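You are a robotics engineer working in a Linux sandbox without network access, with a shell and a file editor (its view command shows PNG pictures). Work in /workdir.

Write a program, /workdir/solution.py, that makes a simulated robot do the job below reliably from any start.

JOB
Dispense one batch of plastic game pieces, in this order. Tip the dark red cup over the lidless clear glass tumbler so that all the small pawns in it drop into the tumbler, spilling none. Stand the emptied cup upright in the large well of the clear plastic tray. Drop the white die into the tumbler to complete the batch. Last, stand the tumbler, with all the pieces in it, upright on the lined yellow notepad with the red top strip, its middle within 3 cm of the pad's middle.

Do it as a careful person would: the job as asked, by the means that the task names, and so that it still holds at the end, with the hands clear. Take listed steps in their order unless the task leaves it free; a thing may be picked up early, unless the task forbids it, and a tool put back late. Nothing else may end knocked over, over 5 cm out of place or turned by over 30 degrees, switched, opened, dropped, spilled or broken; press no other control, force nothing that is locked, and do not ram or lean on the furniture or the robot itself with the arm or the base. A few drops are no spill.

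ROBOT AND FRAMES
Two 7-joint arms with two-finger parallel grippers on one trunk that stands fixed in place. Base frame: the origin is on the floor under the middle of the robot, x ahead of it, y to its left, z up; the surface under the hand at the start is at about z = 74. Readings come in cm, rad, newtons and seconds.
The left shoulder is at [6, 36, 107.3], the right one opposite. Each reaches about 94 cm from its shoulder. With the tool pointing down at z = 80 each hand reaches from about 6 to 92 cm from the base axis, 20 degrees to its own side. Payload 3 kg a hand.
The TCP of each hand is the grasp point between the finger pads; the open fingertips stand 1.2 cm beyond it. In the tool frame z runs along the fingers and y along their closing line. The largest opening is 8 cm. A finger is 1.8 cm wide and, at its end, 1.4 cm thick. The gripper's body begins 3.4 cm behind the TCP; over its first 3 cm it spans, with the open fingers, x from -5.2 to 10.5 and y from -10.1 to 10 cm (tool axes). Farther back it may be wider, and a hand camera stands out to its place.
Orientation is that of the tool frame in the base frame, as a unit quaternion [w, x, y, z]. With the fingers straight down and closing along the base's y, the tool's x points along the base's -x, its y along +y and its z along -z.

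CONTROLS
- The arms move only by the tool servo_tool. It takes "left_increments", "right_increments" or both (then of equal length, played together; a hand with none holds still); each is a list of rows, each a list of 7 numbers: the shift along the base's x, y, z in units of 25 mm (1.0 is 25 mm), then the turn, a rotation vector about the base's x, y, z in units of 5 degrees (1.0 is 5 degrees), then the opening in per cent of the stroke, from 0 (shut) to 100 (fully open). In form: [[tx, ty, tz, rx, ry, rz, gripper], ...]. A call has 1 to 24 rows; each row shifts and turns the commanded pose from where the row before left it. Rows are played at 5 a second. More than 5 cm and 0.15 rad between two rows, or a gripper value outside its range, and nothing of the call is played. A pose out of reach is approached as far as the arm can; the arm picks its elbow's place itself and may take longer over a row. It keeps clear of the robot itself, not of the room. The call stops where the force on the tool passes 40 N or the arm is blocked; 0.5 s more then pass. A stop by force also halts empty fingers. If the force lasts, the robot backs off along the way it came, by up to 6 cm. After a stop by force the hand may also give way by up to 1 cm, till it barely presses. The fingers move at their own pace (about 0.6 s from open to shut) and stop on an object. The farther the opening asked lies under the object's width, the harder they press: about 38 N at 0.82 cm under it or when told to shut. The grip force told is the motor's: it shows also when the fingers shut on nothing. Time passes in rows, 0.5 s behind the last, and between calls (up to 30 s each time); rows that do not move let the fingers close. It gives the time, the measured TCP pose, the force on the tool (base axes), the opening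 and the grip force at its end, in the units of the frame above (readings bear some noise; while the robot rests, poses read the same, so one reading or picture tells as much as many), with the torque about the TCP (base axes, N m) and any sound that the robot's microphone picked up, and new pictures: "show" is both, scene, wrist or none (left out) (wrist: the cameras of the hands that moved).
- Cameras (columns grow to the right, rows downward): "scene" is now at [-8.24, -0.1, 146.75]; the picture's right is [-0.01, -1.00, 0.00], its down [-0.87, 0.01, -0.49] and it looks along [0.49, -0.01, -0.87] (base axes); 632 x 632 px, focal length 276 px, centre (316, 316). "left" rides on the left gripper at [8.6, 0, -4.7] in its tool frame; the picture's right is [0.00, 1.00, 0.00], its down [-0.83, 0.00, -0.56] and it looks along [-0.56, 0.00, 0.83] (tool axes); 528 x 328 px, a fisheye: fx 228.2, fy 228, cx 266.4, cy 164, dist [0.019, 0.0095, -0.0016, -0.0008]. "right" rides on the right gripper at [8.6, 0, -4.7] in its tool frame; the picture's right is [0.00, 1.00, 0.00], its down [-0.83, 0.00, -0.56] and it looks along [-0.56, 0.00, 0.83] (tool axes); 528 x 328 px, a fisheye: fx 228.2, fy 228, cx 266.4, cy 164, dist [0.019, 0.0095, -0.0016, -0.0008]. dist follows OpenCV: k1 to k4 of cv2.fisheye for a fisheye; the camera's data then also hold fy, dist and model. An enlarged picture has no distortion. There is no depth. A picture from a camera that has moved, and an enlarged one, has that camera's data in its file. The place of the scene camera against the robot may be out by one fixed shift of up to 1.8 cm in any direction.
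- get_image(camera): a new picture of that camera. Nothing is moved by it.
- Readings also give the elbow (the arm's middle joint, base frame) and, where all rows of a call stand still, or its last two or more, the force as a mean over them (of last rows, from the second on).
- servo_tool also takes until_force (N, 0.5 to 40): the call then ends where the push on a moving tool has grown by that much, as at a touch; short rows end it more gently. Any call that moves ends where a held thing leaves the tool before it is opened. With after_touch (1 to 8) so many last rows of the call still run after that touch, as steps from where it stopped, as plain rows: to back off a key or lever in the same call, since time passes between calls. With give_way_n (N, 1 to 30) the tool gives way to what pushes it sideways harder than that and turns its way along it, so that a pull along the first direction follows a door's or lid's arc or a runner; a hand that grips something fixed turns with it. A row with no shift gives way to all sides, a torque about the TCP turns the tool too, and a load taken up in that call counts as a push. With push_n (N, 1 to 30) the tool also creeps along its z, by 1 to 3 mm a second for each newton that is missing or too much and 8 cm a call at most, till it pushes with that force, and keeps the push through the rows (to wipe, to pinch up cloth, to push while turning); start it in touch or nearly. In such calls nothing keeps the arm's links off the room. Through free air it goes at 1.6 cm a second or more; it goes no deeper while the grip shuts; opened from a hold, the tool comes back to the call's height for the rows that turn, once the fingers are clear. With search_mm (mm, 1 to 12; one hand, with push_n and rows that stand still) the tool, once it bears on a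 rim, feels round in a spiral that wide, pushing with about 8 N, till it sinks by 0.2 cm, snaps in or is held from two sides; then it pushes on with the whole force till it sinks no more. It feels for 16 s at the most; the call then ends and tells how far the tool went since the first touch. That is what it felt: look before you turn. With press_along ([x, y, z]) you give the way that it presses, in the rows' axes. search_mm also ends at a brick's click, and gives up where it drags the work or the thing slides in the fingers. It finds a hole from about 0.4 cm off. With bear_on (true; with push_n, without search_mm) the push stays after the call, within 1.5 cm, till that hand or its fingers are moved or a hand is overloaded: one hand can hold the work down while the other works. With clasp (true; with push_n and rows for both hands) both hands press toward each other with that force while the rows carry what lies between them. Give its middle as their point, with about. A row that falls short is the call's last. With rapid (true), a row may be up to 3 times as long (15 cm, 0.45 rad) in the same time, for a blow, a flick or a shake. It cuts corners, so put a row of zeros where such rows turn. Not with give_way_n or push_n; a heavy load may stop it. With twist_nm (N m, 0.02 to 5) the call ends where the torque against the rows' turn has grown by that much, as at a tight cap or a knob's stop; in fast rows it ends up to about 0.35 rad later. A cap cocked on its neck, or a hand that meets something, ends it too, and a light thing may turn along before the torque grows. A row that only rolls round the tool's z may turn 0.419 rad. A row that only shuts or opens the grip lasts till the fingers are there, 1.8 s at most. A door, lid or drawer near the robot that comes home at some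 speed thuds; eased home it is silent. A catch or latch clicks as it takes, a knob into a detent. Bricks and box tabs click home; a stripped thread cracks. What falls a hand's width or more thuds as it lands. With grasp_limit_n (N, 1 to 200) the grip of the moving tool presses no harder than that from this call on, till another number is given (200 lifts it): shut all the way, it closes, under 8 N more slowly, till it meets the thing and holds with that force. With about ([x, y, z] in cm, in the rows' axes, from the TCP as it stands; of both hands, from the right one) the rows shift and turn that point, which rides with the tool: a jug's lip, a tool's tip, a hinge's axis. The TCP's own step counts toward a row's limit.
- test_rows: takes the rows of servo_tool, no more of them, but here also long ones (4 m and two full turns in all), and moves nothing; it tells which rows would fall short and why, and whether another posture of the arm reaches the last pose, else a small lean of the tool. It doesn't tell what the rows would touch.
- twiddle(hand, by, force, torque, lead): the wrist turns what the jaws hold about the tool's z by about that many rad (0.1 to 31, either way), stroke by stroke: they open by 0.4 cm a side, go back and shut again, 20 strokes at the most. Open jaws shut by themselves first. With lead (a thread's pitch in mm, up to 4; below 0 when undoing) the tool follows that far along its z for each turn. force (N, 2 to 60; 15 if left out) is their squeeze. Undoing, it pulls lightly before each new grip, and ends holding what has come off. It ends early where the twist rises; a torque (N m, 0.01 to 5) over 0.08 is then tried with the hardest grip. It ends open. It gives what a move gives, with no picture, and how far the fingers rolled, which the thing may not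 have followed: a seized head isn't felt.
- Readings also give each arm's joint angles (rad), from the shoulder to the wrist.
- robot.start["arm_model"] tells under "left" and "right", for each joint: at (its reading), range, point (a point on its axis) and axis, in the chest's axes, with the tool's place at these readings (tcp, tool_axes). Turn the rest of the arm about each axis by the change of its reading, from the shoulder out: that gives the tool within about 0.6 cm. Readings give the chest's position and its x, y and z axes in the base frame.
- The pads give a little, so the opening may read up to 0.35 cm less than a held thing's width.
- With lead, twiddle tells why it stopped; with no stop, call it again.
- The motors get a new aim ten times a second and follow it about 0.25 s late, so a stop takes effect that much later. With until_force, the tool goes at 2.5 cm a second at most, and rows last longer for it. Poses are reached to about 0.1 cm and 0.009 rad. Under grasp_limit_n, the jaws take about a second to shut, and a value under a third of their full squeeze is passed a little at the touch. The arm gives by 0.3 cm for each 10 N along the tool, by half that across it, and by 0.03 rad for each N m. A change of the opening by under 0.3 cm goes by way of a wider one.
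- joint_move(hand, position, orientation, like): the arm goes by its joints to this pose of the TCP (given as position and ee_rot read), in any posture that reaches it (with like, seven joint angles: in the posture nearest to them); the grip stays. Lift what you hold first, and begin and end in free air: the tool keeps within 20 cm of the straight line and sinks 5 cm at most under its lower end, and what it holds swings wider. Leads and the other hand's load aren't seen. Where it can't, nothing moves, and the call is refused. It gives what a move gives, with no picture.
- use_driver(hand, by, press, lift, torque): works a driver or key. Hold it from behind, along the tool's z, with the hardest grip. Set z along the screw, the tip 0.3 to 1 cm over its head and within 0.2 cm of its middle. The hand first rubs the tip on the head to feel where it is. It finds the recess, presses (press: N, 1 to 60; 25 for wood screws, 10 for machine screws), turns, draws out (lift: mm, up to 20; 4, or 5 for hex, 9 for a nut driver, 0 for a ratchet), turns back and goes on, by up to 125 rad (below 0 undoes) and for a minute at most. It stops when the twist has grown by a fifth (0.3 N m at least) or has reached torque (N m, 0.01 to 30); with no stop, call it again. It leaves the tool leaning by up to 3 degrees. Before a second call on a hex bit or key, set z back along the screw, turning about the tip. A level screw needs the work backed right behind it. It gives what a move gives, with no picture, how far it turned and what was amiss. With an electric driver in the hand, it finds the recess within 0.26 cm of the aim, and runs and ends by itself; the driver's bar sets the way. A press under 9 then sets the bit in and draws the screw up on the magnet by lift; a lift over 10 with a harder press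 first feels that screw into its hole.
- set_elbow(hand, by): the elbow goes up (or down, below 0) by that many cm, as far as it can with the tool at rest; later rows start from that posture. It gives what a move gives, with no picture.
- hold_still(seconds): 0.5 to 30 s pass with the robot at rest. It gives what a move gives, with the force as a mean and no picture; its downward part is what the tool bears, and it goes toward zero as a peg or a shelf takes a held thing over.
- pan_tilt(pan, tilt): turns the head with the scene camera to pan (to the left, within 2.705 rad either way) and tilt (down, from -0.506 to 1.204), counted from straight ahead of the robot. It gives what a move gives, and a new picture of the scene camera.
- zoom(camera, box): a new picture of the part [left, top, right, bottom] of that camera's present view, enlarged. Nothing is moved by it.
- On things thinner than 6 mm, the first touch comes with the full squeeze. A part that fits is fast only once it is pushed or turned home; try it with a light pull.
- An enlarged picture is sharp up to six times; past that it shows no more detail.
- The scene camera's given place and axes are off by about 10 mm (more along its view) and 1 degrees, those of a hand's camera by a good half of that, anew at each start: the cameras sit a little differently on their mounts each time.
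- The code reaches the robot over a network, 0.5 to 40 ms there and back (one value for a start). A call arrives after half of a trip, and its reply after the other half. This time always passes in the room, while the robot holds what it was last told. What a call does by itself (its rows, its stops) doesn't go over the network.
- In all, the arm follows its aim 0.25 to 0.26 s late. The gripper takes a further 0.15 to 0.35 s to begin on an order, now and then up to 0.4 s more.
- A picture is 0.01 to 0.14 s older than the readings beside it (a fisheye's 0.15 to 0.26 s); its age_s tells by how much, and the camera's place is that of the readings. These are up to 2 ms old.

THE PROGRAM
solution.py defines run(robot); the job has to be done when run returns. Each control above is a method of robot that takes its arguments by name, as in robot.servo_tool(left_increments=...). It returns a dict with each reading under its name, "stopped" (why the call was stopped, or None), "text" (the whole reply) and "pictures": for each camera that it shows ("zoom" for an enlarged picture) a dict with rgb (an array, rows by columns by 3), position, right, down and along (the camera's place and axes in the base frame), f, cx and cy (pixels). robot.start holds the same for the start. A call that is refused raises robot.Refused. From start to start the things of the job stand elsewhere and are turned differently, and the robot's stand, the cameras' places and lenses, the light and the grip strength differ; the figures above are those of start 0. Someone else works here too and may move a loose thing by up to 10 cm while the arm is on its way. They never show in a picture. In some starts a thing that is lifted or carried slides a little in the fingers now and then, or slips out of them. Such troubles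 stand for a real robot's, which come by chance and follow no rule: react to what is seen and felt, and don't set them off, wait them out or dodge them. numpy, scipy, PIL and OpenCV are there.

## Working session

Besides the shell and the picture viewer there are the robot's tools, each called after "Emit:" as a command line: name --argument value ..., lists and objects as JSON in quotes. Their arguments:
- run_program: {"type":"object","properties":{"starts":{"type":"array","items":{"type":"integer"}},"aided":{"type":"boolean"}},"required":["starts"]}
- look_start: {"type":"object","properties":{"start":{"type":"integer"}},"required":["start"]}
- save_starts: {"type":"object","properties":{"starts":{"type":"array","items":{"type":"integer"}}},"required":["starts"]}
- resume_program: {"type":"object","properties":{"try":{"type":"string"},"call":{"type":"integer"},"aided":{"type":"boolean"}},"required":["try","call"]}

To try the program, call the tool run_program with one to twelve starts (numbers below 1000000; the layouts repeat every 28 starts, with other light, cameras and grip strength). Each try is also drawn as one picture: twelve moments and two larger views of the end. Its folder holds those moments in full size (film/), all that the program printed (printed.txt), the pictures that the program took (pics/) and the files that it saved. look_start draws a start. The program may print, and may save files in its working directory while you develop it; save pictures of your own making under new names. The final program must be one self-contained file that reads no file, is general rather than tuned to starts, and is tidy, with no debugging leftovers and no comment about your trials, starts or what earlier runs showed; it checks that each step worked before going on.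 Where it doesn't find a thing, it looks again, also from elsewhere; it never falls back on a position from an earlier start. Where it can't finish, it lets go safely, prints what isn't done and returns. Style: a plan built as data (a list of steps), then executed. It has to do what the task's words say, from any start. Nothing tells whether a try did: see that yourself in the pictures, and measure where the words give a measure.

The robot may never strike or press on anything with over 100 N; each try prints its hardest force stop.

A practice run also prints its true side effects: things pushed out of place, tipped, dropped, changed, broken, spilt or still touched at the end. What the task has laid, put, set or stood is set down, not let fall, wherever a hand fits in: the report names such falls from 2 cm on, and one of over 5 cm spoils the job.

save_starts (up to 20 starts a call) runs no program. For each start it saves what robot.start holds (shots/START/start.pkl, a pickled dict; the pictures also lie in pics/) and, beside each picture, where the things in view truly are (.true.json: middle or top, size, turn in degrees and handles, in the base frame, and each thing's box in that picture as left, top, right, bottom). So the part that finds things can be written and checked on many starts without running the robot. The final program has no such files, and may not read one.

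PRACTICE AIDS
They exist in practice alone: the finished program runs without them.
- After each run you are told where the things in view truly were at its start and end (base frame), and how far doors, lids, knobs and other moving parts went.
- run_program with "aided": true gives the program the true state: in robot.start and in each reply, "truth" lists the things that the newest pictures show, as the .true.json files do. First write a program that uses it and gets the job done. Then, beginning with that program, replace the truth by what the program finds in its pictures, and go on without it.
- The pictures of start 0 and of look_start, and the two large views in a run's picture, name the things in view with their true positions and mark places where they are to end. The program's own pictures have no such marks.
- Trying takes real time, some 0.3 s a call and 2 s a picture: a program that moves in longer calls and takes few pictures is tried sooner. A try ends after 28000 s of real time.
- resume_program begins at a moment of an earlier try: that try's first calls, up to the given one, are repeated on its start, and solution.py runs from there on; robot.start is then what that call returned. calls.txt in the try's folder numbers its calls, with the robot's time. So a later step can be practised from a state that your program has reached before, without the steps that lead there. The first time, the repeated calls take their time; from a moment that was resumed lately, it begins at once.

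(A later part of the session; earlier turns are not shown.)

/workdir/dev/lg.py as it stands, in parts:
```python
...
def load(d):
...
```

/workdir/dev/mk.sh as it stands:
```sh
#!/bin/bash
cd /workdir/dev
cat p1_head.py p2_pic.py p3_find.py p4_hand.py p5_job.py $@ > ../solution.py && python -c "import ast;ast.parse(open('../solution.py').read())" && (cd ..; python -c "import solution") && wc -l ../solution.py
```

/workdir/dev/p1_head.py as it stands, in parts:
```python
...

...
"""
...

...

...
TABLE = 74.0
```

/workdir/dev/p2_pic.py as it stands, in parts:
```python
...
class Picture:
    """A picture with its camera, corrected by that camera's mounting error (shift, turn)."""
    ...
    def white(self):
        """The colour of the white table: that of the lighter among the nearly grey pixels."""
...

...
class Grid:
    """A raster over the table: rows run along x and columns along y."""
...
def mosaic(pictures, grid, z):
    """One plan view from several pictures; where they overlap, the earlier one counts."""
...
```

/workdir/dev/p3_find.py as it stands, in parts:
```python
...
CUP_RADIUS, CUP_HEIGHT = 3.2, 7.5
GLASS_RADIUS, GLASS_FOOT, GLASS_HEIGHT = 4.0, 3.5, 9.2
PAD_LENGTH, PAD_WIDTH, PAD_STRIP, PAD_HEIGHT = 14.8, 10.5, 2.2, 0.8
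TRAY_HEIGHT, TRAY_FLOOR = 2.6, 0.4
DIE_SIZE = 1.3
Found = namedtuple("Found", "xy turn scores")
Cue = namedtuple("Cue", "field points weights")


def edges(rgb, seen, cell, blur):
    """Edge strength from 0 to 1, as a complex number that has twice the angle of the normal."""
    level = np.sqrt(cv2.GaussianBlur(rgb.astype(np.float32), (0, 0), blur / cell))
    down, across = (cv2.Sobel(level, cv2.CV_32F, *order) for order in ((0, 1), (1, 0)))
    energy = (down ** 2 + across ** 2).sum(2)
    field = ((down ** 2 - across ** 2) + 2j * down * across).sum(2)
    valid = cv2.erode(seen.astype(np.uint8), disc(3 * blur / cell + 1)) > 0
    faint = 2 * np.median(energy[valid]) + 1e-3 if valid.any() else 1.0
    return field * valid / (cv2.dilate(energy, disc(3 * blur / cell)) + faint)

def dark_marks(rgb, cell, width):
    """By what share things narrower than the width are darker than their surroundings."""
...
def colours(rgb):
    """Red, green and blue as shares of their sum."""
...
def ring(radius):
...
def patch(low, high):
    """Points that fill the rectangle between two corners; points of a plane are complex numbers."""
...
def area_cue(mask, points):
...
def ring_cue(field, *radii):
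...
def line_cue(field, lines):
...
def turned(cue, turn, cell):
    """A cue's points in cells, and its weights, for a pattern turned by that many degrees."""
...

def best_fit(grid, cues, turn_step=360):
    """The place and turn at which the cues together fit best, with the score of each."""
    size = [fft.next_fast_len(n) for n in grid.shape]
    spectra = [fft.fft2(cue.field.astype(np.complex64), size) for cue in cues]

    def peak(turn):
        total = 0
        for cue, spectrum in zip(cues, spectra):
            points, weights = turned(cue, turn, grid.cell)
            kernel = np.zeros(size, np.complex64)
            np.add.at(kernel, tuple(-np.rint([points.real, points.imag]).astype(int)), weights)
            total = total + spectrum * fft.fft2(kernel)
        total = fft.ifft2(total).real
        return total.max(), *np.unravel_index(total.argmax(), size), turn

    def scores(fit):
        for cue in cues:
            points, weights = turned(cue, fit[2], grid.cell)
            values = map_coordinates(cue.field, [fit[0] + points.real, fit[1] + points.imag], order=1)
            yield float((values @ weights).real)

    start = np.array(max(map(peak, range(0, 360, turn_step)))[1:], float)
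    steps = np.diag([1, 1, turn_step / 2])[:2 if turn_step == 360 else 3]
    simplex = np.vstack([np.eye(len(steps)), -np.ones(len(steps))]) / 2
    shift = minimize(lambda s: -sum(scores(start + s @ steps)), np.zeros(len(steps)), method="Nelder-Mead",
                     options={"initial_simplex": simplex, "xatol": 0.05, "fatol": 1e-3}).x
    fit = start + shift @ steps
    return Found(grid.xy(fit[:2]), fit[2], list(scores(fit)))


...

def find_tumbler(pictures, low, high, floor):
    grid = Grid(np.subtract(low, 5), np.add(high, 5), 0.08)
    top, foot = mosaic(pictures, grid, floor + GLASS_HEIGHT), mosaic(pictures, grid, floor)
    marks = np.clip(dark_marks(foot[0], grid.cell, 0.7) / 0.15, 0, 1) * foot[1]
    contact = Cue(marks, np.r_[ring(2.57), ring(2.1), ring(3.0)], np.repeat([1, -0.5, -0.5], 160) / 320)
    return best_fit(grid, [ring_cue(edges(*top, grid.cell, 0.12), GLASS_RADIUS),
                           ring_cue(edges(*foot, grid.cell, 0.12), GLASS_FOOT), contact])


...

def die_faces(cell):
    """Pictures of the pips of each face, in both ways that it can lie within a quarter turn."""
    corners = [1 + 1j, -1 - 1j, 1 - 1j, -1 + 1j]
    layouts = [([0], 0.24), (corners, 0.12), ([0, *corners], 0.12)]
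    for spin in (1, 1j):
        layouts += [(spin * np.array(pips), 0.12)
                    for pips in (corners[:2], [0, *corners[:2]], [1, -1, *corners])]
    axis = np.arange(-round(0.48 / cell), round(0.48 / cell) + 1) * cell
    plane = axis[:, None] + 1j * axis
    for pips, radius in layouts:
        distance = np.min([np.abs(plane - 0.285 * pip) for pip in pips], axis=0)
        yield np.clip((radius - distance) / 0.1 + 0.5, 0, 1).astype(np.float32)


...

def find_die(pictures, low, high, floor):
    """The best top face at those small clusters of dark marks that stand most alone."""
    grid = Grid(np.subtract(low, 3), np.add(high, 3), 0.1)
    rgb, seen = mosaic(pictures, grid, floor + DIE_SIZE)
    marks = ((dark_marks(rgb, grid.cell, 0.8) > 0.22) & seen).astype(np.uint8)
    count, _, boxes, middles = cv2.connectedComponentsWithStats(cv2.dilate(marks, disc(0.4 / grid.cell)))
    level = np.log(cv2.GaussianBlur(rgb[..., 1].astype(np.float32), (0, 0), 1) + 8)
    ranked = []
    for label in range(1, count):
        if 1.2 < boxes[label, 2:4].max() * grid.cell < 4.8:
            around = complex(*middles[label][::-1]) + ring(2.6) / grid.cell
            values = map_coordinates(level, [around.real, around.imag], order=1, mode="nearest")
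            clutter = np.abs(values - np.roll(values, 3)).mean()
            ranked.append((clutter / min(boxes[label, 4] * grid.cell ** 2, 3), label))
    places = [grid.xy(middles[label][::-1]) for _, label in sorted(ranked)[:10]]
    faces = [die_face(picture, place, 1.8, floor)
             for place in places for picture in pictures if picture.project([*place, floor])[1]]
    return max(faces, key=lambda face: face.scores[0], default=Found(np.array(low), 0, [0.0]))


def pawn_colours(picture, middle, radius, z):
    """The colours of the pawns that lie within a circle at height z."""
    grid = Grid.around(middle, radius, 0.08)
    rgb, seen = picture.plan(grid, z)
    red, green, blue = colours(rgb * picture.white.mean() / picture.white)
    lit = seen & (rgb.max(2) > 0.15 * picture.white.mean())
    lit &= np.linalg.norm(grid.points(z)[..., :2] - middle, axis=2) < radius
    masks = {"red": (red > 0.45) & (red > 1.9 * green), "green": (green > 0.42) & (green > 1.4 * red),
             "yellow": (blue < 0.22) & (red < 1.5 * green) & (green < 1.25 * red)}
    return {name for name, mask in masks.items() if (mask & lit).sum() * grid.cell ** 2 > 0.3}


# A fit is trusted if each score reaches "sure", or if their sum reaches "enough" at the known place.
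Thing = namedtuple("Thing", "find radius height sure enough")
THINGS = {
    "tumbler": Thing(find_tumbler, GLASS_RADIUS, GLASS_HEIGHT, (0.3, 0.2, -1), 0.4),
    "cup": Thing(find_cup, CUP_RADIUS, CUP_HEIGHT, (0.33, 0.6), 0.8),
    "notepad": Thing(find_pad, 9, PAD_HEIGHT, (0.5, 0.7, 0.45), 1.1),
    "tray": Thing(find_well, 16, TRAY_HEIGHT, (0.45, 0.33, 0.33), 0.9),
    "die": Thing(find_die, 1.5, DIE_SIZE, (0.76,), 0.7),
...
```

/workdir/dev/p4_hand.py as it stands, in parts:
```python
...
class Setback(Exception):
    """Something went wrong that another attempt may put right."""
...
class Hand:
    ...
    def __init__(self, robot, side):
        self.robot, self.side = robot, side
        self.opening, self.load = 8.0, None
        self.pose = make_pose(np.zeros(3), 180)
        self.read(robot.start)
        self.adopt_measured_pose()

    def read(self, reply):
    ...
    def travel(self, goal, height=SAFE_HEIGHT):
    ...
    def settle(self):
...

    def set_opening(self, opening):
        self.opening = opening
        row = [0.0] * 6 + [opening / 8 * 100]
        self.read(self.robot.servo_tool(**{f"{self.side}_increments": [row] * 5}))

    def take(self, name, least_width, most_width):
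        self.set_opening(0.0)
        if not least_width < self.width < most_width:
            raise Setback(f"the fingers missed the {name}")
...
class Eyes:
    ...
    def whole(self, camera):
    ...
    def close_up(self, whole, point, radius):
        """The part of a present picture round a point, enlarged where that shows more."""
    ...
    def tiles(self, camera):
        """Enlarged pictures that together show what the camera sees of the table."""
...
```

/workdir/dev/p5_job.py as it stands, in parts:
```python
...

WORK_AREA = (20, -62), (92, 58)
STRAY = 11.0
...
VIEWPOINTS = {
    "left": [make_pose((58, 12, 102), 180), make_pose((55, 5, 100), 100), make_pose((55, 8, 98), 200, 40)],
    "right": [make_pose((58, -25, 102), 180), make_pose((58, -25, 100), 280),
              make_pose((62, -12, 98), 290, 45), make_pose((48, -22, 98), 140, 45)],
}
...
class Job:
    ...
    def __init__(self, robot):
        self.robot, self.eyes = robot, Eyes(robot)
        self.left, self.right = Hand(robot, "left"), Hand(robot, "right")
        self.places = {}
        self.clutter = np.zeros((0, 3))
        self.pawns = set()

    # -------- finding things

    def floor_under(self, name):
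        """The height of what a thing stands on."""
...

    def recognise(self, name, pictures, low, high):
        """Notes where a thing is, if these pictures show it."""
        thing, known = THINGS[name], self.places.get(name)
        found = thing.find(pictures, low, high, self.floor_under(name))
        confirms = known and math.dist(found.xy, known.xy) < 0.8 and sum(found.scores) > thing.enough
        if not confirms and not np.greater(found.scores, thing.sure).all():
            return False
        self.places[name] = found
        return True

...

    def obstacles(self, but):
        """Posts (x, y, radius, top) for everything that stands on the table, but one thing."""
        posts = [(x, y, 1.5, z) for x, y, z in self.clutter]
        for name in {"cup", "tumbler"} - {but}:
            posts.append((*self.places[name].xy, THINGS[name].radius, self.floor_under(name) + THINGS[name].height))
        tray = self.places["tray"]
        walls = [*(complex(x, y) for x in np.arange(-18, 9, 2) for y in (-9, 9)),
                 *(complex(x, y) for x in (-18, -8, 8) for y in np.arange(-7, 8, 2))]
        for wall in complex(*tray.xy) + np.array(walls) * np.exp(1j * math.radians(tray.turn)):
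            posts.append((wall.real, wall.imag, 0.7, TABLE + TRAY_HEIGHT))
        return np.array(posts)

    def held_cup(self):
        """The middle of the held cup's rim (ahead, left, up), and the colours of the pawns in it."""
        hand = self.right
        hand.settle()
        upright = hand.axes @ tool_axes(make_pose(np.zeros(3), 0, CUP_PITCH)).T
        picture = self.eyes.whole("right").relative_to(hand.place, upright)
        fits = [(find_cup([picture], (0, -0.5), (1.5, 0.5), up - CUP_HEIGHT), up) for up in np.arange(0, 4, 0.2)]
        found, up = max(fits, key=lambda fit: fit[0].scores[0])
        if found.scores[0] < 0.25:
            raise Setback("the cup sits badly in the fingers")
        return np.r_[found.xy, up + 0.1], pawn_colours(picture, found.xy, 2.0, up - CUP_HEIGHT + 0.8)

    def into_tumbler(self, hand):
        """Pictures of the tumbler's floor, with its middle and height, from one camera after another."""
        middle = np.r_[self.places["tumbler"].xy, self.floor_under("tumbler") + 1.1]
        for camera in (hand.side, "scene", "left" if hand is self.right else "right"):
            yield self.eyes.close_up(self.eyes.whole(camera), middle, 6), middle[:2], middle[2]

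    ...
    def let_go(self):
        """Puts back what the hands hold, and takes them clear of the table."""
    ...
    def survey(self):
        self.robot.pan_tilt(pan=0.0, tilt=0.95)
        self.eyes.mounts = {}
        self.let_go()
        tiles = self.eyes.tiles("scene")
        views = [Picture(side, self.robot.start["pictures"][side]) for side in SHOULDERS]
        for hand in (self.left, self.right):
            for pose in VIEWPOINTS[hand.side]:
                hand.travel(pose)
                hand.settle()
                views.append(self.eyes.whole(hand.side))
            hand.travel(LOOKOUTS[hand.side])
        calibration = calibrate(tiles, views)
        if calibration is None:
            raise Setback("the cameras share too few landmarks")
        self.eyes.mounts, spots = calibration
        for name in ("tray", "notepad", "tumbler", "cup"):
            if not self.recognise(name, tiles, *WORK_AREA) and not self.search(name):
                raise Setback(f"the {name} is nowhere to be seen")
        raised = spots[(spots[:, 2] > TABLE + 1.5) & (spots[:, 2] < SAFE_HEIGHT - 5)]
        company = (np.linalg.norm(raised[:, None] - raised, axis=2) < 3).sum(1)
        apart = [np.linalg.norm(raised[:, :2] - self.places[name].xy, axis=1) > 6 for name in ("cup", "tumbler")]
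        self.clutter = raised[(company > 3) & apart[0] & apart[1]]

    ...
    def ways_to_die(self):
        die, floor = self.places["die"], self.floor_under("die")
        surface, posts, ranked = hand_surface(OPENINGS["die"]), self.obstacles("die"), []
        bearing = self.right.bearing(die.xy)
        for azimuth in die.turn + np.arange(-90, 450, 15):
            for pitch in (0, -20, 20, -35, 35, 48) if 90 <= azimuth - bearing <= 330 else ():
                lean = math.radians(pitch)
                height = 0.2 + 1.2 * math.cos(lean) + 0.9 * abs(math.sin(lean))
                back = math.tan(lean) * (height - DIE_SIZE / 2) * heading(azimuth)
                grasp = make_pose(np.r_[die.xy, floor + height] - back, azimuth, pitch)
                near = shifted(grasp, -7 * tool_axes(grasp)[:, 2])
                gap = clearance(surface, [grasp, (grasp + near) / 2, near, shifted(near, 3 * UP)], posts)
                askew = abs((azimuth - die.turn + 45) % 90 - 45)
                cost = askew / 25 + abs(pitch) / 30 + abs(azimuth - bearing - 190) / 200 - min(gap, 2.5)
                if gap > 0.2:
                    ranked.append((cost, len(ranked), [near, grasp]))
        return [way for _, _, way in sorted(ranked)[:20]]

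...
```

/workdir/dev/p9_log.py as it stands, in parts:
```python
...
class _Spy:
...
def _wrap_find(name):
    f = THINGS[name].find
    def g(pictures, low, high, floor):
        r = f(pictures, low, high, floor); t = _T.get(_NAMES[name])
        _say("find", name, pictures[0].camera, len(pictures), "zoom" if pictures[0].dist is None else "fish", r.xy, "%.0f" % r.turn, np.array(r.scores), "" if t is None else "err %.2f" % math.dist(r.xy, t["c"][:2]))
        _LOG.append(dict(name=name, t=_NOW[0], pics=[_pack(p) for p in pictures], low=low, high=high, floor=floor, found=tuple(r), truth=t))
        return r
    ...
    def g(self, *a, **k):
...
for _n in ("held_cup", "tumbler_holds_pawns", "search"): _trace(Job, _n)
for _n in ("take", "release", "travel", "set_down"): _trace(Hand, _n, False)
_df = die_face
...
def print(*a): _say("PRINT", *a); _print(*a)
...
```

```bash
cd /workdir; head -62 runs/008_start11/out.txt | cut -c1-170; grep "find tray" runs/008_start34/out.txt | head -8
```

```text
   4.7 travel ->  [ 55. -44. 116. 265. -20.] 7.99
   9.3 travel ->  [ 55.  42. 116.  95. -20.] 8.0
  14.1 travel ->  [ 58.  12. 102. 180.   0.] 8.0
  18.5 travel ->  [ 55.   5. 100. 100.   0.] 8.0
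  23.7 travel ->  [ 55.   8.  98. 200.  40.] 8.0
  29.3 travel ->  [ 55.  42. 116.  95. -20.] 8.0
  32.8 travel ->  [ 58. -25. 102. 180.   0.] 7.99
  37.8 travel ->  [ 58. -25. 100. 280.   0.] 7.99
  41.2 travel ->  [ 62. -12.  98. 290.  45.] 7.99
  49.0 travel ->  [ 48. -22.  98. 140.  45.] 7.99
  55.2 travel ->  [ 55. -44. 116. 265. -20.] 7.99
  55.2 find tray scene 5 zoom [79.03  6.98] 5 [0.61 0.51 0.55] err 0.08
  55.2 find notepad scene 5 zoom [46.19 25.25] 18 [0.73 0.98 0.77] err 0.05
  55.2 find tumbler scene 5 zoom [37.21 -9.86] 0 [0.46 0.48 0.48] err 0.04
  55.2 find cup scene 5 zoom [46.94 -6.94] 0 [0.59 0.99] err 0.09
  71.6 find tumbler right 1 zoom [37.15 -9.77] 0 [0.38 0.47 0.46] err 0.14
  72.8 find cup right 1 zoom [46.97 -6.91] 0 [0.6  0.82] err 0.10
  81.1 travel ->  [ 51.2   -8.84  85.9  155.38  65.  ] 7.99
  82.1 find tumbler right 1 fish [37.12 -9.82] 0 [0.44 0.36 0.49] err 0.11
  83.3 find cup right 1 fish [47.05 -6.91] 0 [0.53 0.98] err 0.10
  88.0 find cup right 1 fish [47.03 -6.89] 0 [0.5  0.84] err 0.11
  90.2 take cup 5.0 6.8 ->  [ 47.56  -7.18  79.9  155.38  65.  ] 6.12
  92.7 held_cup -> (array([ 0.73, -0.06,  1.7 ]), {'yellow', 'green', 'red'})
 101.7 travel ->  [ 34.92  -5.9   89.04 300.07   0.  ] 6.12
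 102.7 held_cup -> (array([ 0.7 , -0.06,  1.5 ]), set())
 104.0 find tumbler right 1 fish [37.05 -9.76] 0 [0.49 0.44 0.47] err 0.20
 116.0 tumbler_holds_pawns -> True
 119.8 travel ->  [ 58.04  -1.39  92.   323.62  65.  ] 6.12
 120.9 held_cup -> (array([ 0.65, -0.01,  1.7 ]), set())
 122.1 find tray right 1 fish [78.95  7.  ] 5 [0.42 0.31 0.3 ] err 0.11
 123.6 held_cup -> (array([ 0.65, -0.  ,  1.7 ]), set())
 127.8 travel ->  [ 78.3    7.06  85.2  355.52  65.  ] 6.12
 128.8 find tray right 1 fish [96.64  8.02] 169 [0.26 0.08 0.33] err 17.68
 128.8 find tray scene 1 zoom [78.97  6.94] 5 [0.23 0.2  0.28] err 0.05
 128.8 find tray left 1 zoom [94.74 -0.09] 270 [ 0.74 -0.04  0.08] err 17.23
 142.3 travel 92.0 ->  [ 47.56  -7.18  82.9  155.38  65.  ] 6.12
 146.2    STOP stopped in row 8 (right hand): the force on the tool changed by as much as was asked; the commanded  ([47.61, -7.19, 79.87], 6.12, [0.8, 0.8, 0.7])
 146.2 set_down ->  [ 47.61  -7.19  79.87 155.09  64.76] 6.12
 148.1 release 8.0 ->  [ 47.61  -7.19  79.87 155.09  64.76] 8.0
 156.3 travel ->  [ 55. -44. 116. 265. -20.] 8.0
 157.4 find tray scene 5 zoom [79.02  6.96] 5 [0.62 0.53 0.56] err 0.07
 157.4 search tray -> True
 157.4 PRINT Setback while trying to stand the cup in the tray's large well: the tray had to be searched for.
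 161.1 find tray right 1 zoom [78.85  7.04] 5 [0.4  0.32 0.44] err 0.21
 162.6 find cup right 1 zoom [46.87 -6.76] 0 [0.6  0.86] err 0.05
 170.8 travel ->  [ 51.1   -8.68  85.9  155.58  65.  ] 8.0
 171.9 find tumbler right 1 fish [37.1  -9.81] 0 [0.41 0.33 0.32] err 0.13
 173.0 find cup right 1 fish [46.92 -6.79] 0 [0.58 0.97] err 0.02
 177.7 find cup right 1 fish [46.9  -6.77] 0 [0.53 0.86] err 0.03
 179.7 take cup 5.0 6.8 ->  [ 47.46  -7.03  79.9  155.58  65.  ] 6.09
 182.3 held_cup -> (array([ 0.86, -0.04,  1.7 ]), set())
 195.0 travel ->  [ 78.     7.15  85.2  355.58  65.  ] 6.09
 196.0 find tray right 1 fish [96.66  8.  ] 169 [0.24 0.06 0.34] err 17.70
 196.0 find tray scene 1 zoom [78.93  7.02] 5 [0.26 0.18 0.31] err 0.13
 196.0 find tray left 1 zoom [94.64  9.51] 270 [ 0.68  0.14 -0.03] err 15.85
 209.4 travel 92.0 ->  [ 47.46  -7.03  82.9  155.58  65.  ] 6.09
 213.4    STOP stopped in row 8 (right hand): the force on the tool changed by as much as was asked; the commanded  ([47.52, -7.01, 79.78], 6.09, [0.1, -0.5, -0.4])
 213.4 set_down ->  [ 47.52  -7.01  79.78 155.82  65.33] 6.09
 215.3 release 8.0 ->  [ 47.52  -7.01  79.78 155.82  65.33] 8.0
 223.5 travel ->  [ 55. -44. 116. 265. -20.] 8.0
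 224.5 find tray scene 5 zoom [79.02  6.96] 5 [0.62 0.53 0.56] err 0.06
 224.5 search tray -> True
  55.6 find tray scene 5 zoom [79.1   1.98] 5 [0.67 0.53 0.58] err 0.13
 125.2 find tray right 1 fish [ 80.76 -24.15] 353 [0.44 0.22 0.39] err 26.11
 125.2 find tray scene 1 zoom [94.15 12.57] 90 [0.45 0.11 0.17] err 18.53
 125.2 find tray left 1 zoom [79.12  2.46] 6 [0.3  0.37 0.27] err 0.57
 132.6 find tray right 1 fish [82.69 -7.6 ] 84 [0.35 0.24 0.19] err 10.19
 132.6 find tray scene 1 zoom [78.99  2.37] 6 [0.33 0.21 0.3 ] err 0.47
 132.6 find tray left 1 zoom [94.67  1.66] 270 [0.66 0.06 0.07] err 15.68
 162.7 find tray scene 5 zoom [79.08  1.97] 5 [0.66 0.55 0.58] err 0.11
```

```bash
cd /workdir/dev; cat > fl.py <<'E'
import time,sys,pickle,glob
exec(''.join(open(f).read() for f in ['p1_head.py','p2_pic.py','p3_find.py']))
np.set_printoptions(precision=2,suppress=True,linewidth=200)
def unpack(q):
    p=Picture.__new__(Picture); p.__dict__.update(q); p.rgb=cv2.imdecode(q['rgb'],1); return p
def finds(d):
    L=pickle.load(open(d+'/finds.pkl','rb'))
    for e in L: e['P']=[unpack(q) for q in e['pics']]
    return L
def tile(ims,cols,out='/tmp/m.png'):
    ims=[cv2.cvtColor(i,cv2.COLOR_GRAY2RGB) if i.ndim==2 else i for i in ims]
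    h=max(i.shape[0] for i in ims);w=max(i.shape[1] for i in ims)
    W=np.zeros((h*((len(ims)+cols-1)//cols),w*cols,3),np.uint8)
    for k,i in enumerate(ims): W[(k//cols)*h:(k//cols)*h+i.shape[0],(k%cols)*w:(k%cols)*w+i.shape[1]]=i
    cv2.imwrite(out,W[...,::-1])
def gam(im,w=None):
    im=(255*(im/255.)**0.7).astype(np.uint8)
    return im if w is None else cv2.resize(im,(w,int(im.shape[0]*w/im.shape[1])),interpolation=cv2.INTER_AREA)
E
python - <<'E'
exec(open('fl.py').read())
L=[e for e in finds('../runs/008_start34') if e['name']=='tray']
tile([gam(e['P'][0].rgb,480) for e in L[1:7]],3)
E
```

```text
(no output)
```

View /tmp/m.png

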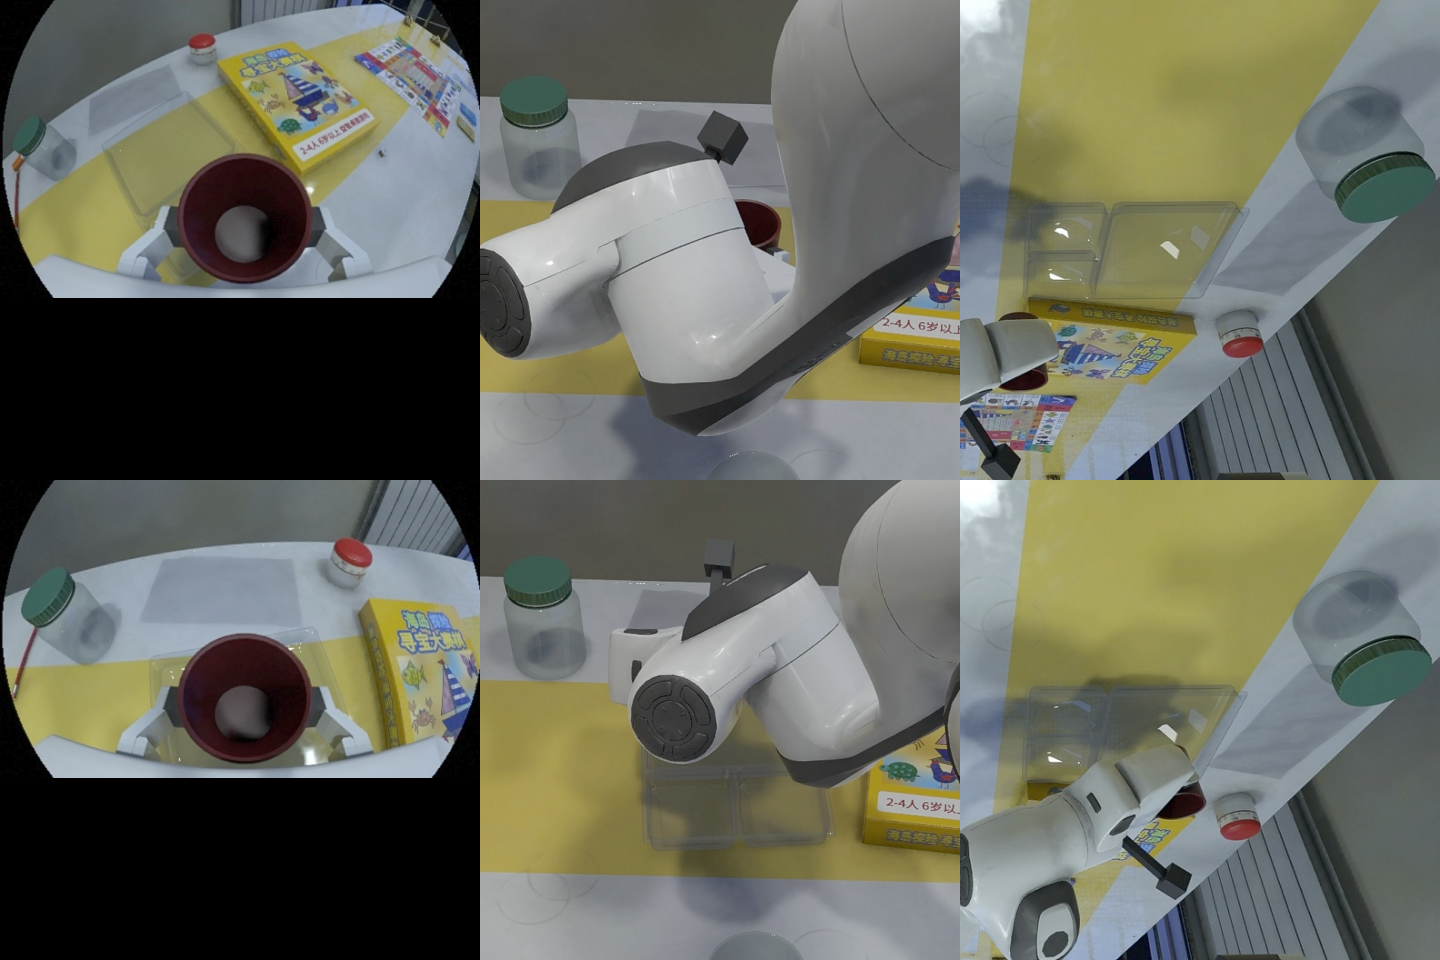

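```bash
cd /workdir/dev; python - <<'E'
s=open('p3_find.py').read()
s=s.replace('''Cue = namedtuple("Cue", "field points weights")
''','''Cue = namedtuple("Cue", "field points weights")


class Region(namedtuple("Region", "low high floor turn", defaults=[None])):
    """Where a thing is looked for: between two corners, on a floor and, if given, about a turn."""

    def grid(self, margin, cell):
        return Grid(np.subtract(self.low, margin), np.add(self.high, margin), cell)

    def turns(self, step):
        return np.arange(0, 360, step) if self.turn is None else self.turn + np.arange(-18, 19, step)
''')
a=s.index('def best_fit('); b=s.index('    def scores(fit)')
s=s[:a]+'''def best_fit(grid, region, cues, turns=(0,)):
    """The place and turn at which the cues together fit best, with the score of each."""
    size = [fft.next_fast_len(n) for n in grid.shape]
    spectra = [fft.fft2(cue.field.astype(np.complex64), size) for cue in cues]
    first, last = (np.rint((corner - grid.low) / grid.cell).astype(int) for corner in region[:2])

    def peak(turn):
        total = 0
        for cue, spectrum in zip(cues, spectra):
            points, weights = turned(cue, turn, grid.cell)
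            kernel = np.zeros(size, np.complex64)
            np.add.at(kernel, tuple(-np.rint([points.real, points.imag]).astype(int)), weights)
            total = total + spectrum * fft.fft2(kernel)
        total = fft.ifft2(total).real[first[0]:last[0] + 1, first[1]:last[1] + 1]
        return total.max(), *(first + np.unravel_index(total.argmax(), total.shape)), turn

'''+s[b:]
s=s.replace("max(map(peak, range(0, 360, turn_step)))","max(map(peak, turns))").replace("np.diag([1, 1, turn_step / 2])[:2 if turn_step == 360 else 3]","np.diag([1, 1, 2])[:3 if len(turns) > 1 else 2]")
import re
s=re.sub(r"def (find_\w+)\(pictures, low, high, floor\):",r"def \1(pictures, region):",s)
s=re.sub(r"Grid\(np.subtract\(low, (\d+)\), np.add\(high, \d+\), ([\d.]+)\)",r"region.grid(\1, \2)",s)
s=s.replace("best_fit(grid, [","best_fit(grid, region, [")
a=s.index("def find_tumbler("); b=s.index("def die_faces(")
s=s[:a]+'''def find_tumbler(pictures, region):
    """The rim, the foot and, where it shows, the dark line on which the glass stands."""
    grid = region.grid(5, 0.08)
    top, foot = (mosaic(pictures, grid, region.floor + z) for z in (GLASS_HEIGHT, 0))
    marks = np.clip(dark_marks(foot[0], grid.cell, 0.7) / 0.15, 0, 1) * foot[1]
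    return best_fit(grid, region, [
        ring_cue(edges(*top, grid.cell, 0.12), GLASS_RADIUS),
        ring_cue(edges(*foot, grid.cell, 0.12), GLASS_FOOT),
        Cue(marks, np.r_[ring(2.57), ring(2.1), ring(3.0)], np.repeat([1, -0.5, -0.5], 160) / 320)])


def reddish(rgb):
    red, green, _ = colours(rgb)
    return (red > 0.42) & (red > 1.5 * green)


def find_cup(pictures, region):
    """The dark red rim of the upright cup."""
    grid = region.grid(4, 0.08)
    rgb, seen = mosaic(pictures, grid, region.floor + CUP_HEIGHT)
    dark_red = reddish(rgb) & (rgb[..., 0] < 0.7 * pictures[0].white.mean()) & seen
    return best_fit(grid, region, [
        ring_cue(edges(rgb, seen, grid.cell, 0.08), CUP_RADIUS, CUP_RADIUS - 0.3),
        area_cue(dark_red, ring(CUP_RADIUS - 0.3))])


def find_pad(pictures, region):
    """The notepad's middle; its turn points to the red strip."""
    grid = region.grid(10, 0.25)
    rgb, seen = mosaic(pictures, grid, region.floor + PAD_HEIGHT)
    red, green, blue = colours(rgb * pictures[0].white.mean() / pictures[0].white)
    paper = (blue > 0.18) & (blue < 0.285) & (red < 1.2 * green) & (green < 1.2 * red) & seen
    x, y = PAD_LENGTH / 2, PAD_WIDTH / 2
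    corners = [complex(-x, -y), complex(x, -y), complex(x, y), complex(-x, y)]
    seam = complex(x - PAD_STRIP, -y), complex(x - PAD_STRIP, y)
    return best_fit(grid, region, [
        line_cue(edges(rgb, seen, grid.cell, 0.25), [*zip(corners, np.roll(corners, 1)), seam]),
        area_cue(paper, patch(corners[0], seam[1])),
        area_cue(reddish(rgb) & seen, patch(seam[0], corners[2]))], region.turns(6))


def find_well(pictures, region):
    """The middle of the tray's large well; its turn points away from the two small wells."""
    grid = region.grid(20, 0.25)
    rim, base = (edges(*mosaic(pictures, grid, region.floor + z), grid.cell, 0.22) for z in (TRAY_HEIGHT, 0.15))
    sides = [(complex(-17.5, y), complex(7.5, y)) for y in (-9.45, 9.45)]
    walls = [(complex(x, -8), complex(x, 8)) for x in (-17.85, -7.8, 8.2)]
    walls += [(complex(-17, y), complex(-9, y)) for y in (-0.55, 0.55)]
    feet = [(complex(x, -7), complex(x, 7)) for x in (-17.3, -7.25, 7.4)]
    return best_fit(grid, region, [line_cue(rim, sides), line_cue(rim, walls), line_cue(base, feet)],
                    region.turns(3))


'''+s[b:]
a=s.index("def find_die("); b=s.index("def pawn_colours(")
t=s[a:b].replace("floor","region.floor").replace("np.array(low)","np.array(region.low)")
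s=s[:a]+t+s[b:]
s=s.replace("(0.45, 0.33, 0.33), 0.9)","(0.45, 0.33, 0.33), 0.55)")
open('p3_find.py','w').write(s)

s=open('p5_job.py').read()
a=s.index("    def recognise("); b=s.index("    def obstacles(")
s=s[:a]+'''    def recognise(self, name, pictures, region):
        """Notes where a thing is, if these pictures show it."""
        thing, known = THINGS[name], self.places.get(name)
        found = thing.find(pictures, region)
        confirms = known and math.dist(found.xy, known.xy) < 0.8 and sum(found.scores) > thing.enough
        if not confirms and not np.greater(found.scores, thing.sure).all():
            return False
        self.places[name] = found
        return True

    def glance(self, name, hand):
        """Looks for a thing about its last place, with one camera after another, and moves nothing."""
        thing, known = THINGS[name], self.places[name]
        middle = np.r_[known.xy, TABLE + thing.height / 2]
        hand.settle()
        for camera in hand.cameras:
            reach = 3 if name == "die" and camera == hand.side else STRAY
            picture = self.eyes.close_up(self.eyes.whole(camera), middle, reach + thing.radius)
            region = Region(known.xy - reach, known.xy + reach, self.floor_under(name), known.turn)
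            if self.recognise(name, [picture], region):
                return True
        return False

    def search(self, name):
        """Frees the hands and looks over the table with the head, then with the hands from several places."""
        self.let_go()
        region = WORK_AREA._replace(floor=self.floor_under(name))
        if self.recognise(name, self.eyes.tiles("scene"), region):
            return True
        for hand in (self.right, self.left):
            for pose in VIEWPOINTS[hand.side]:
                hand.travel(pose)
                hand.settle()
                if self.recognise(name, self.eyes.tiles(hand.side), region):
                    self.let_go()
                    return True
            self.let_go()
        return False

    def locate(self, name, hand):
        """Where a thing is now."""
        if not (name in self.places and self.glance(name, hand)) and not self.search(name):
            raise Setback(f"the {name} is nowhere to be seen")
        return self.places[name]

    def has_moved(self, name, hand, by):
        """Looks again from where the hand has arrived. A search frees the hands, so the step begins anew."""
        before = self.places[name].xy
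        if self.glance(name, hand) or name in self.hidden_by_hand:
            return math.dist(self.places[name].xy, before) > by
        if self.search(name) and math.dist(self.places[name].xy, before) < by:
            self.hidden_by_hand.add(name)
        raise Setback(f"the {name} was not seen where it had been")

'''+s[b:]
s=s.replace("WORK_AREA = (20, -62), (92, 58)","WORK_AREA = Region((20, -62), (92, 58), TABLE)")
s=s.replace("self.recognise(name, tiles, *WORK_AREA)","self.recognise(name, tiles, WORK_AREA)")
s=s.replace("        self.pawns = set()\n","        self.pawns = set()\n        self.hidden_by_hand = set()\n")
s=s.replace("fits = [(find_cup([picture], (0, -0.5), (1.5, 0.5), up - CUP_HEIGHT), up) for up in np.arange(0, 4, 0.2)]","fits = [(find_cup([picture], Region((-1, -0.8), (2.5, 0.8), up - CUP_HEIGHT)), up)\n                for up in np.arange(0, 4, 0.2)]")
s=s.replace('''for camera in (hand.side, "scene", "left" if hand is self.right else "right"):''','for camera in hand.cameras:')
open('p5_job.py','w').write(s)
s=open('p4_hand.py').read()
s=s.replace("        self.opening, self.load = 8.0, None\n","        self.cameras = (side, \"scene\", \"left\" if side == \"right\" else \"right\")\n        self.opening, self.load = 8.0, None\n")
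open('p4_hand.py','w').write(s)
s=open('p9_log.py').read()
s=s.replace("def g(pictures, low, high, floor):","def g(pictures, region):").replace("f(pictures, low, high, floor)","f(pictures, region)").replace("low=low, high=high, floor=floor","region=tuple(region)")
open('p9_log.py','w').write(s)
E
./mk.sh p9_log.py
python - <<'E'
exec(open('fl.py').read())
for d in ('../runs/008_start34','../runs/008_start11'):
  for e in [e for e in finds(d) if e['name']=='tray'][1:8]:
    if len(e['P'])>1: continue
    r=find_well(e['P'],Region(e['low'],e['high'],74,5)); print(e['t'],e['P'][0].camera,'%.2f'%math.dist(r.xy,e['truth']['c'][:2]),np.array(r.scores))
E
```

```text
1158 ../solution.py
125.2 right 0.16 [0.36 0.15 0.15]
125.2 scene 2.59 [0.25 0.01 0.12]
125.2 left 0.57 [0.3  0.36 0.28]
132.6 right 4.54 [0.21 0.05 0.33]
132.6 scene 0.50 [0.33 0.2  0.29]
132.6 left 1.49 [0.24 0.28 0.15]
122.1 right 0.13 [0.41 0.31 0.28]
128.8 right 4.30 [0.2  0.09 0.17]
128.8 scene 0.19 [0.23 0.18 0.25]
128.8 left 1.24 [0.31 0.26 0.18]
161.1 right 0.19 [0.4  0.32 0.42]
196.0 right 4.36 [0.22 0.09 0.17]
```

```bash
cd /workdir/dev; python - <<'E'
s=open('p3_find.py').read()
a=s.index("# A fit is trusted")
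s=s[:a]+'''# A fit is trusted if each score is above "sure". A weaker one, with scores that sum to "enough",
# only confirms a place that is known already, if it lies within the slack.
Thing = namedtuple("Thing", "find radius height sure enough slack")
THINGS = {
    "tumbler": Thing(find_tumbler, GLASS_RADIUS, GLASS_HEIGHT, (0.3, 0.2, -1), 0.35, 0.6),
    "cup": Thing(find_cup, CUP_RADIUS, CUP_HEIGHT, (0.33, 0.6), 0.8, 0.6),
    "notepad": Thing(find_pad, 9, PAD_HEIGHT, (0.5, 0.7, 0.45), 1.0, 0.8),
    "tray": Thing(find_well, 16, TRAY_HEIGHT, (0.45, 0.33, 0.33), 0.55, 1.7),
    "die": Thing(find_die, 1.5, DIE_SIZE, (0.76,), 0.7, 0.4),
}
'''
open('p3_find.py','w').write(s)
s=open('p5_job.py').read()
s=s.replace('''        confirms = known and math.dist(found.xy, known.xy) < 0.8 and sum(found.scores) > thing.enough
        if not confirms and not np.greater(found.scores, thing.sure).all():
            return False
        self.places[name] = found
        return True
''','''        if np.greater(found.scores, thing.sure).all():
            self.places[name] = found
            return True
        return bool(known) and math.dist(found.xy, known.xy) < thing.slack and sum(found.scores) > thing.enough
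''')
open('p5_job.py','w').write(s)
E
./mk.sh p9_log.py
```

```text
1158 ../solution.py
```

Emit:
run_program --starts '[11,34]' --aided true

```text
start 11: the program ran to its end; ended at 232 s after 165 calls; force stops 1, the hardest at 40 N; side effects: none; picture: runs/009_start11/film.png
truly, at the start (base frame, cm): dice cup middle [47.0, -7.0, 77.8], turned -90.0 degrees; tumbler middle [37.2, -9.9, 78.6], turned 152.0 degrees; green pawn middle [45.9, -6.7, 74.9], turned -18.0 degrees; yellow pawn middle [47.1, -6.0, 74.9], turned -95.0 degrees; large tray well top [79.0, 6.9, 74.3], turned -85.0 degrees; die middle [44.9, -19.9, 74.6], turned 61.0 degrees; notepad middle [46.2, 25.2, 74.4], turned -72.0 degrees; clear game tray middle [74.0, 6.5, 75.3], turned -85.0 degrees; jar lid middle [91.0, 28.0, 84.4], turned -90.0 degrees
truly, at the end (base frame, cm): dice cup middle [78.9, 7.0, 78.2], turned 110.0 degrees; tumbler middle [46.5, 25.5, 79.4], turned 150.0 degrees; green pawn middle [44.6, 23.9, 76.5], turned 17.0 degrees; yellow pawn middle [47.2, 26.1, 76.5], turned 48.0 degrees; red pawn middle [45.1, 26.7, 76.5], turned 164.0 degrees; large tray well top [79.0, 6.9, 74.3], turned -85.0 degrees; die middle [47.3, 23.9, 76.6], turned -143.0 degrees; notepad middle [46.2, 25.2, 74.4], turned -72.0 degrees; sponge middle [67.0, 55.0, 75.6]
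truly, parts that move: game box lid turns from 0 (shut) to 150 (open) degrees: -0 at the start, -0 to -0 on the way, -0 at the end; dial turns from 0 (shut) to 355 (open) degrees: 0 at the start, 0 to 0 on the way, 0 at the end
The batch is dispensed.

start 34: the program ran to its end; ended at 239 s after 166 calls; force stops 0; side effects: none; picture: runs/009_start34/film.png
truly, at the start (base frame, cm): dice cup middle [47.0, -12.0, 77.8], turned -90.0 degrees; tumbler middle [40.1, -1.2, 78.6], turned -170.0 degrees; green pawn middle [45.9, -11.7, 74.9], turned -18.0 degrees; yellow pawn middle [47.1, -11.0, 74.9], turned -95.0 degrees; large tray well top [79.0, 1.9, 74.3], turned -85.0 degrees; die middle [56.2, -29.0, 74.6], turned -108.0 degrees; notepad middle [37.1, 37.5, 74.4], turned -174.0 degrees; game box lid middle [74.9, -23.4, 77.7], turned to -0.0 degrees (shut 0.0, open 150.0); game box middle [75.5, -23.5, 75.8], turned -97.0 degrees; jar lid middle [91.0, 23.0, 84.4], turned -90.0 degrees
truly, at the end (base frame, cm): dice cup middle [79.0, 2.0, 78.2], turned 132.0 degrees; tumbler middle [37.2, 37.9, 79.4], turned -167.0 degrees; green pawn middle [35.8, 36.1, 76.5], turned 41.0 degrees; yellow pawn middle [38.1, 38.8, 76.5], turned 135.0 degrees; red pawn middle [36.6, 37.5, 76.5], turned 89.0 degrees; large tray well top [79.0, 1.9, 74.3], turned -85.0 degrees; die middle [38.7, 37.9, 76.6], turned -145.0 degrees; notepad middle [37.1, 37.5, 74.4], turned -174.0 degrees; sponge middle [67.0, 50.0, 75.6]
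truly, parts that move: game box lid turns from 0 (shut) to 150 (open) degrees: -0 at the start, -0 to -0 on the way, -0 at the end; dial turns from 0 (shut) to 355 (open) degrees: 0 at the start, 0 to 0 on the way, 0 at the end
The batch is dispensed.
```

```bash
cd /workdir; tail -n +27 runs/009_start11/out.txt | cut -c1-230
```

```text
 114.1 tumbler_holds_pawns -> True
 118.0 travel ->  [ 58.03  -1.43  92.   323.6   65.  ] 6.14
 119.0 held_cup -> (array([ 0.66, -0.  ,  1.7 ]), set())
 120.3 find tray right 1 fish [78.99  7.03] 5 [0.43 0.3  0.27] err 0.13
 121.4 held_cup -> (array([ 0.66, -0.01,  1.7 ]), set())
 125.8 travel ->  [ 78.33   6.99  85.2  355.47  65.  ] 6.14
 126.8 find tray right 1 fish [80.27  2.67] -7 [0.21 0.09 0.17] err 4.41
 126.8 find tray scene 1 zoom [78.92  7.06] 6 [0.26 0.18 0.3 ] err 0.18
 131.8    STOP stopped in row 8 (right hand): the force on the tool changed by as much as was asked; the commanded  ([78.26, 7.05, 80.25], 6.14, [-0.8, 0.2, -0.3])
 131.8 set_down ->  [ 78.26   7.05  80.25 355.54  64.99] 6.14
 133.7 release 8.0 ->  [ 78.26   7.05  80.25 355.54  64.99] 8.0
 136.7 find cup right 1 fish [78.88  7.05] 0 [0.64 1.  ] err 0.06
 141.7 travel ->  [ 55. -44. 116. 265. -20.] 8.0
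 143.8 find tray right 1 zoom [79.   5.1] 5 [0.25 0.4  0.4 ] err 1.80
 143.8 find tray scene 1 zoom [78.97  6.92] 5 [0.59 0.48 0.52] err 0.04
 143.8 find die scene 5 zoom [ 44.87 -19.9 ] 60 [0.94] err 0.03
 143.8 search die -> True
 155.2 find tumbler right 1 zoom [37.15 -9.78] 0 [0.39 0.42 0.34] err 0.13
 156.4 find die right 1 zoom [ 44.85 -19.88] 60 [0.93] err 0.05
 164.0 travel ->  [ 44.85 -19.88  82.4  330.     0.  ] 4.0
 165.0 find tumbler right 1 fish [37.09 -9.78] 0 [0.   0.34 0.18] err 0.17
 166.2 find die right 1 zoom [ 44.84 -19.9 ] 60 [0.95] err 0.06
 171.5    STOP stopped in row 1 (right hand): the force on the tool passed its limit at 40 N (the readings are from ([44.89, -20.02, 75.28], 1.75, [-1.2, -0.6, 3.0])
 171.5 take die 0.8 2.0 ->  [ 44.85 -19.88  75.4  330.     0.  ] 1.75
 179.5 travel 87.2 ->  [ 37.15  -9.78  87.2  230.09   0.  ] 1.24
 180.6 find tumbler right 1 fish [37.16 -9.85] 0 [0.46 0.28 0.19] err 0.06
 185.3 release 2.2 ->  [ 37.15  -9.78  82.2  230.09   0.  ] 2.23
 188.7 face right [ 38.01 -11.49] [0.83]
 193.5 travel ->  [ 55. -44. 116. 265. -20.] 2.23
 194.5 find notepad left 1 zoom [46.25 25.19] 18 [0.69 0.97 0.72] err 0.05
 195.6 find tumbler left 1 zoom [37.08 -9.99] 0 [0.38 0.39 0.25] err 0.15
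 202.2 travel ->  [ 39.38  -7.1   87.8  141.47   0.  ] 3.54
 203.2 find tumbler left 1 fish [37.25 -9.9 ] 0 [0.52 0.14 0.11] err 0.05
 207.9 find tumbler left 1 fish [37.29 -9.91] 0 [0.14 0.24 0.12] err 0.09
 210.0 take tumbler 0.15 1.5 ->  [ 39.38  -7.1   80.8  141.47   0.  ] 0.5
 216.3 travel 83.8 ->  [ 48.56  28.09  83.8  141.47   0.  ] 0.45
 217.3 find notepad left 1 fish [46.21 25.22] 18 [0.54 0.73 0.51] err 0.03
 220.7    STOP stopped in row 6 (left hand): the force on the tool changed by as much as was asked; the commanded p ([48.56, 28.14, 81.93], 0.45, [0.5, 0.7, -2.3])
 220.7 set_down ->  [ 48.56  28.14  81.93 141.72   0.17] 0.45
 222.7 release 3.0 ->  [ 48.56  28.14  81.93 141.72   0.17] 2.99
 227.2 find tumbler left 1 fish [46.56 25.52] 0 [ 0.44  0.4  -0.04] err 0.07
 227.2 tumbler_holds_pawns -> True
 229.9 travel ->  [ 55.  42. 116.  95. -20.] 2.99
 232.0 find notepad left 1 zoom [46.28 25.21] 18 [0.6  0.87 0.7 ] err 0.08
 232.0 PRINT The batch is dispensed.
```

```bash
cd /workdir; grep -n "" runs/009_start11/calls.txt | sed -n '118,130p' | cut -c1-260; ls runs/009_start11 runs/009_start11/film; grep -h "take die" runs/009_*/out.txt; grep -h -A1 "^dieat\|in hand die" runs/00[67]_*/out.txt | grep "in hand" | cut -c1-70 | head -20
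```

```text
118:118 170.4 s servo_tool
119:119 171.5 s servo_tool
120:120 173.0 s servo_tool
121:121 174.6 s servo_tool
122:122 174.6 s test_rows
123:123 179.5 s servo_tool
124:124 180.6 s hold_still
125:125 180.6 s get_image
126:126 183.4 s servo_tool
127:127 185.3 s servo_tool
128:128 187.6 s servo_tool
129:129 188.7 s hold_still
130:130 188.7 s get_image
runs/009_start11:
calls.txt
film
film.png
finds.pkl
out.txt
pics
printed.txt
solution.py

runs/009_start11/film:
00_0s.png
01_10s.png
02_29s.png
03_55s.png
04_81s.png
05_101s.png
06_118s.png
07_134s.png
08_144s.png
09_173s.png
10_207s.png
11_232s.png
 171.5 take die 0.8 2.0 ->  [ 44.85 -19.88  75.4  330.     0.  ] 1.75
 177.5 take die 0.8 2.0 ->  [ 55.91 -28.91  75.64 175.   -20.  ] 1.24
      in hand die [ 0.11 -0.01  0.66] tilt 0 w 1.22 F 28.9 [ 0.04 -0.1
      in hand die [ 0.1  -0.07  0.61] tilt 1 w 1.22 F 29.3 [ 0.6   0.3
      in hand die [-0.12 -0.01  0.78] tilt 0 w 1.24 F 35.8 [ 0.09 -0.0
      in hand die [-0.08 -0.07  0.82] tilt 0 w 1.24 F 36.5 [ 0.51  0.2
      in hand die [0.06 0.05 0.84] tilt 0 w 1.19 F 45.0 [ 0.31 -0.01 -
      in hand die [ 0.07 -0.09  0.77] tilt 1 w 1.19 F 45.2 [ 0.69  0.3
      in hand die [-0.   -0.01  0.82] tilt 0 w 1.21 F 33.4 [-1.03 -1.2
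      in hand die [-0.05  0.02  0.79] tilt 0 w 1.21 F 32.9 [-1.03 -1.2
      in hand die [-0.07 -0.02  0.76] tilt 0 w 1.25 F 22.2 [ 0.29  0.2
      in hand die [-0.04 -0.03  0.73] tilt 0 w 1.25 F 21.4 [ 0.55  0.1
      in hand die [0.14 0.01 0.74] tilt 1 w 1.24 F 35.1 [-0.07 -0.21 -
      in hand die [ 0.12 -0.01  0.73] tilt 1 w 1.24 F 34.8 [ 0.57  0.4
      in hand die [0.03 0.08 1.08] tilt 0 w 1.22 F 23.1 [ 0.9  -0.11 -
      in hand die [-0.02  0.03  1.1 ] tilt 19 w 1.22 F 22.7 [ 0.94  0.
      in hand die [ 0.   -0.02  0.69] tilt 1 w 1.21 F 24.7 [ 0.42 -0.0
      in hand die [-0.05  0.01  0.73] tilt 1 w 1.21 F 25.0 [ 0.84  0.3
      in hand die [-0.11  0.05  0.6 ] tilt 0 w 1.24 F 31.6 [ 0.67  0.3
      in hand die [-0.21  0.02  0.56] tilt 0 w 1.23 F 31.3 [ 0.9   0.1
      in hand die [-0.03  0.08  0.62] tilt 0 w 1.23 F 34.1 [ 0.51 -0.2
      in hand die [ 0.02 -0.04  0.6 ] tilt 0 w 1.23 F 33.8 [ 0.49  0.1
```

```bash
cd /workdir/dev; python - <<'E'
s=open('p4_hand.py').read()
s=s.replace('''    def set_opening(self, opening):
        self.opening = opening
        row = [0.0] * 6 + [opening / 8 * 100]
        self.read(self.robot.servo_tool(**{f"{self.side}_increments": [row] * 5}))

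    def take(self, name, least_width, most_width):
        self.set_opening(0.0)
''','''    def set_opening(self, opening, rows=5, **options):
        self.opening = opening
        row = [0.0] * 6 + [opening / 8 * 100]
        self.read(self.robot.servo_tool(**{f"{self.side}_increments": [row] * rows}, **options))

    def take(self, name, least_width, most_width):
        """Closes the fingers gently, and then firmly."""
        self.set_opening(0.0, rows=10, grasp_limit_n=7)
        self.set_opening(0.0, grasp_limit_n=200)
''')
open('p4_hand.py','w').write(s)
s=open('p5_job.py').read()
s=s.replace("height = 0.2 + 1.2","height = 0.3 + 1.2")
open('p5_job.py','w').write(s)
s=open('p9_log.py').read()
s=s.replace('("take", "release", "travel", "set_down")','("take", "set_opening", "travel", "set_down")')
open('p9_log.py','w').write(s)
E
./mk.sh p9_log.py
```

```text
1160 ../solution.py
```

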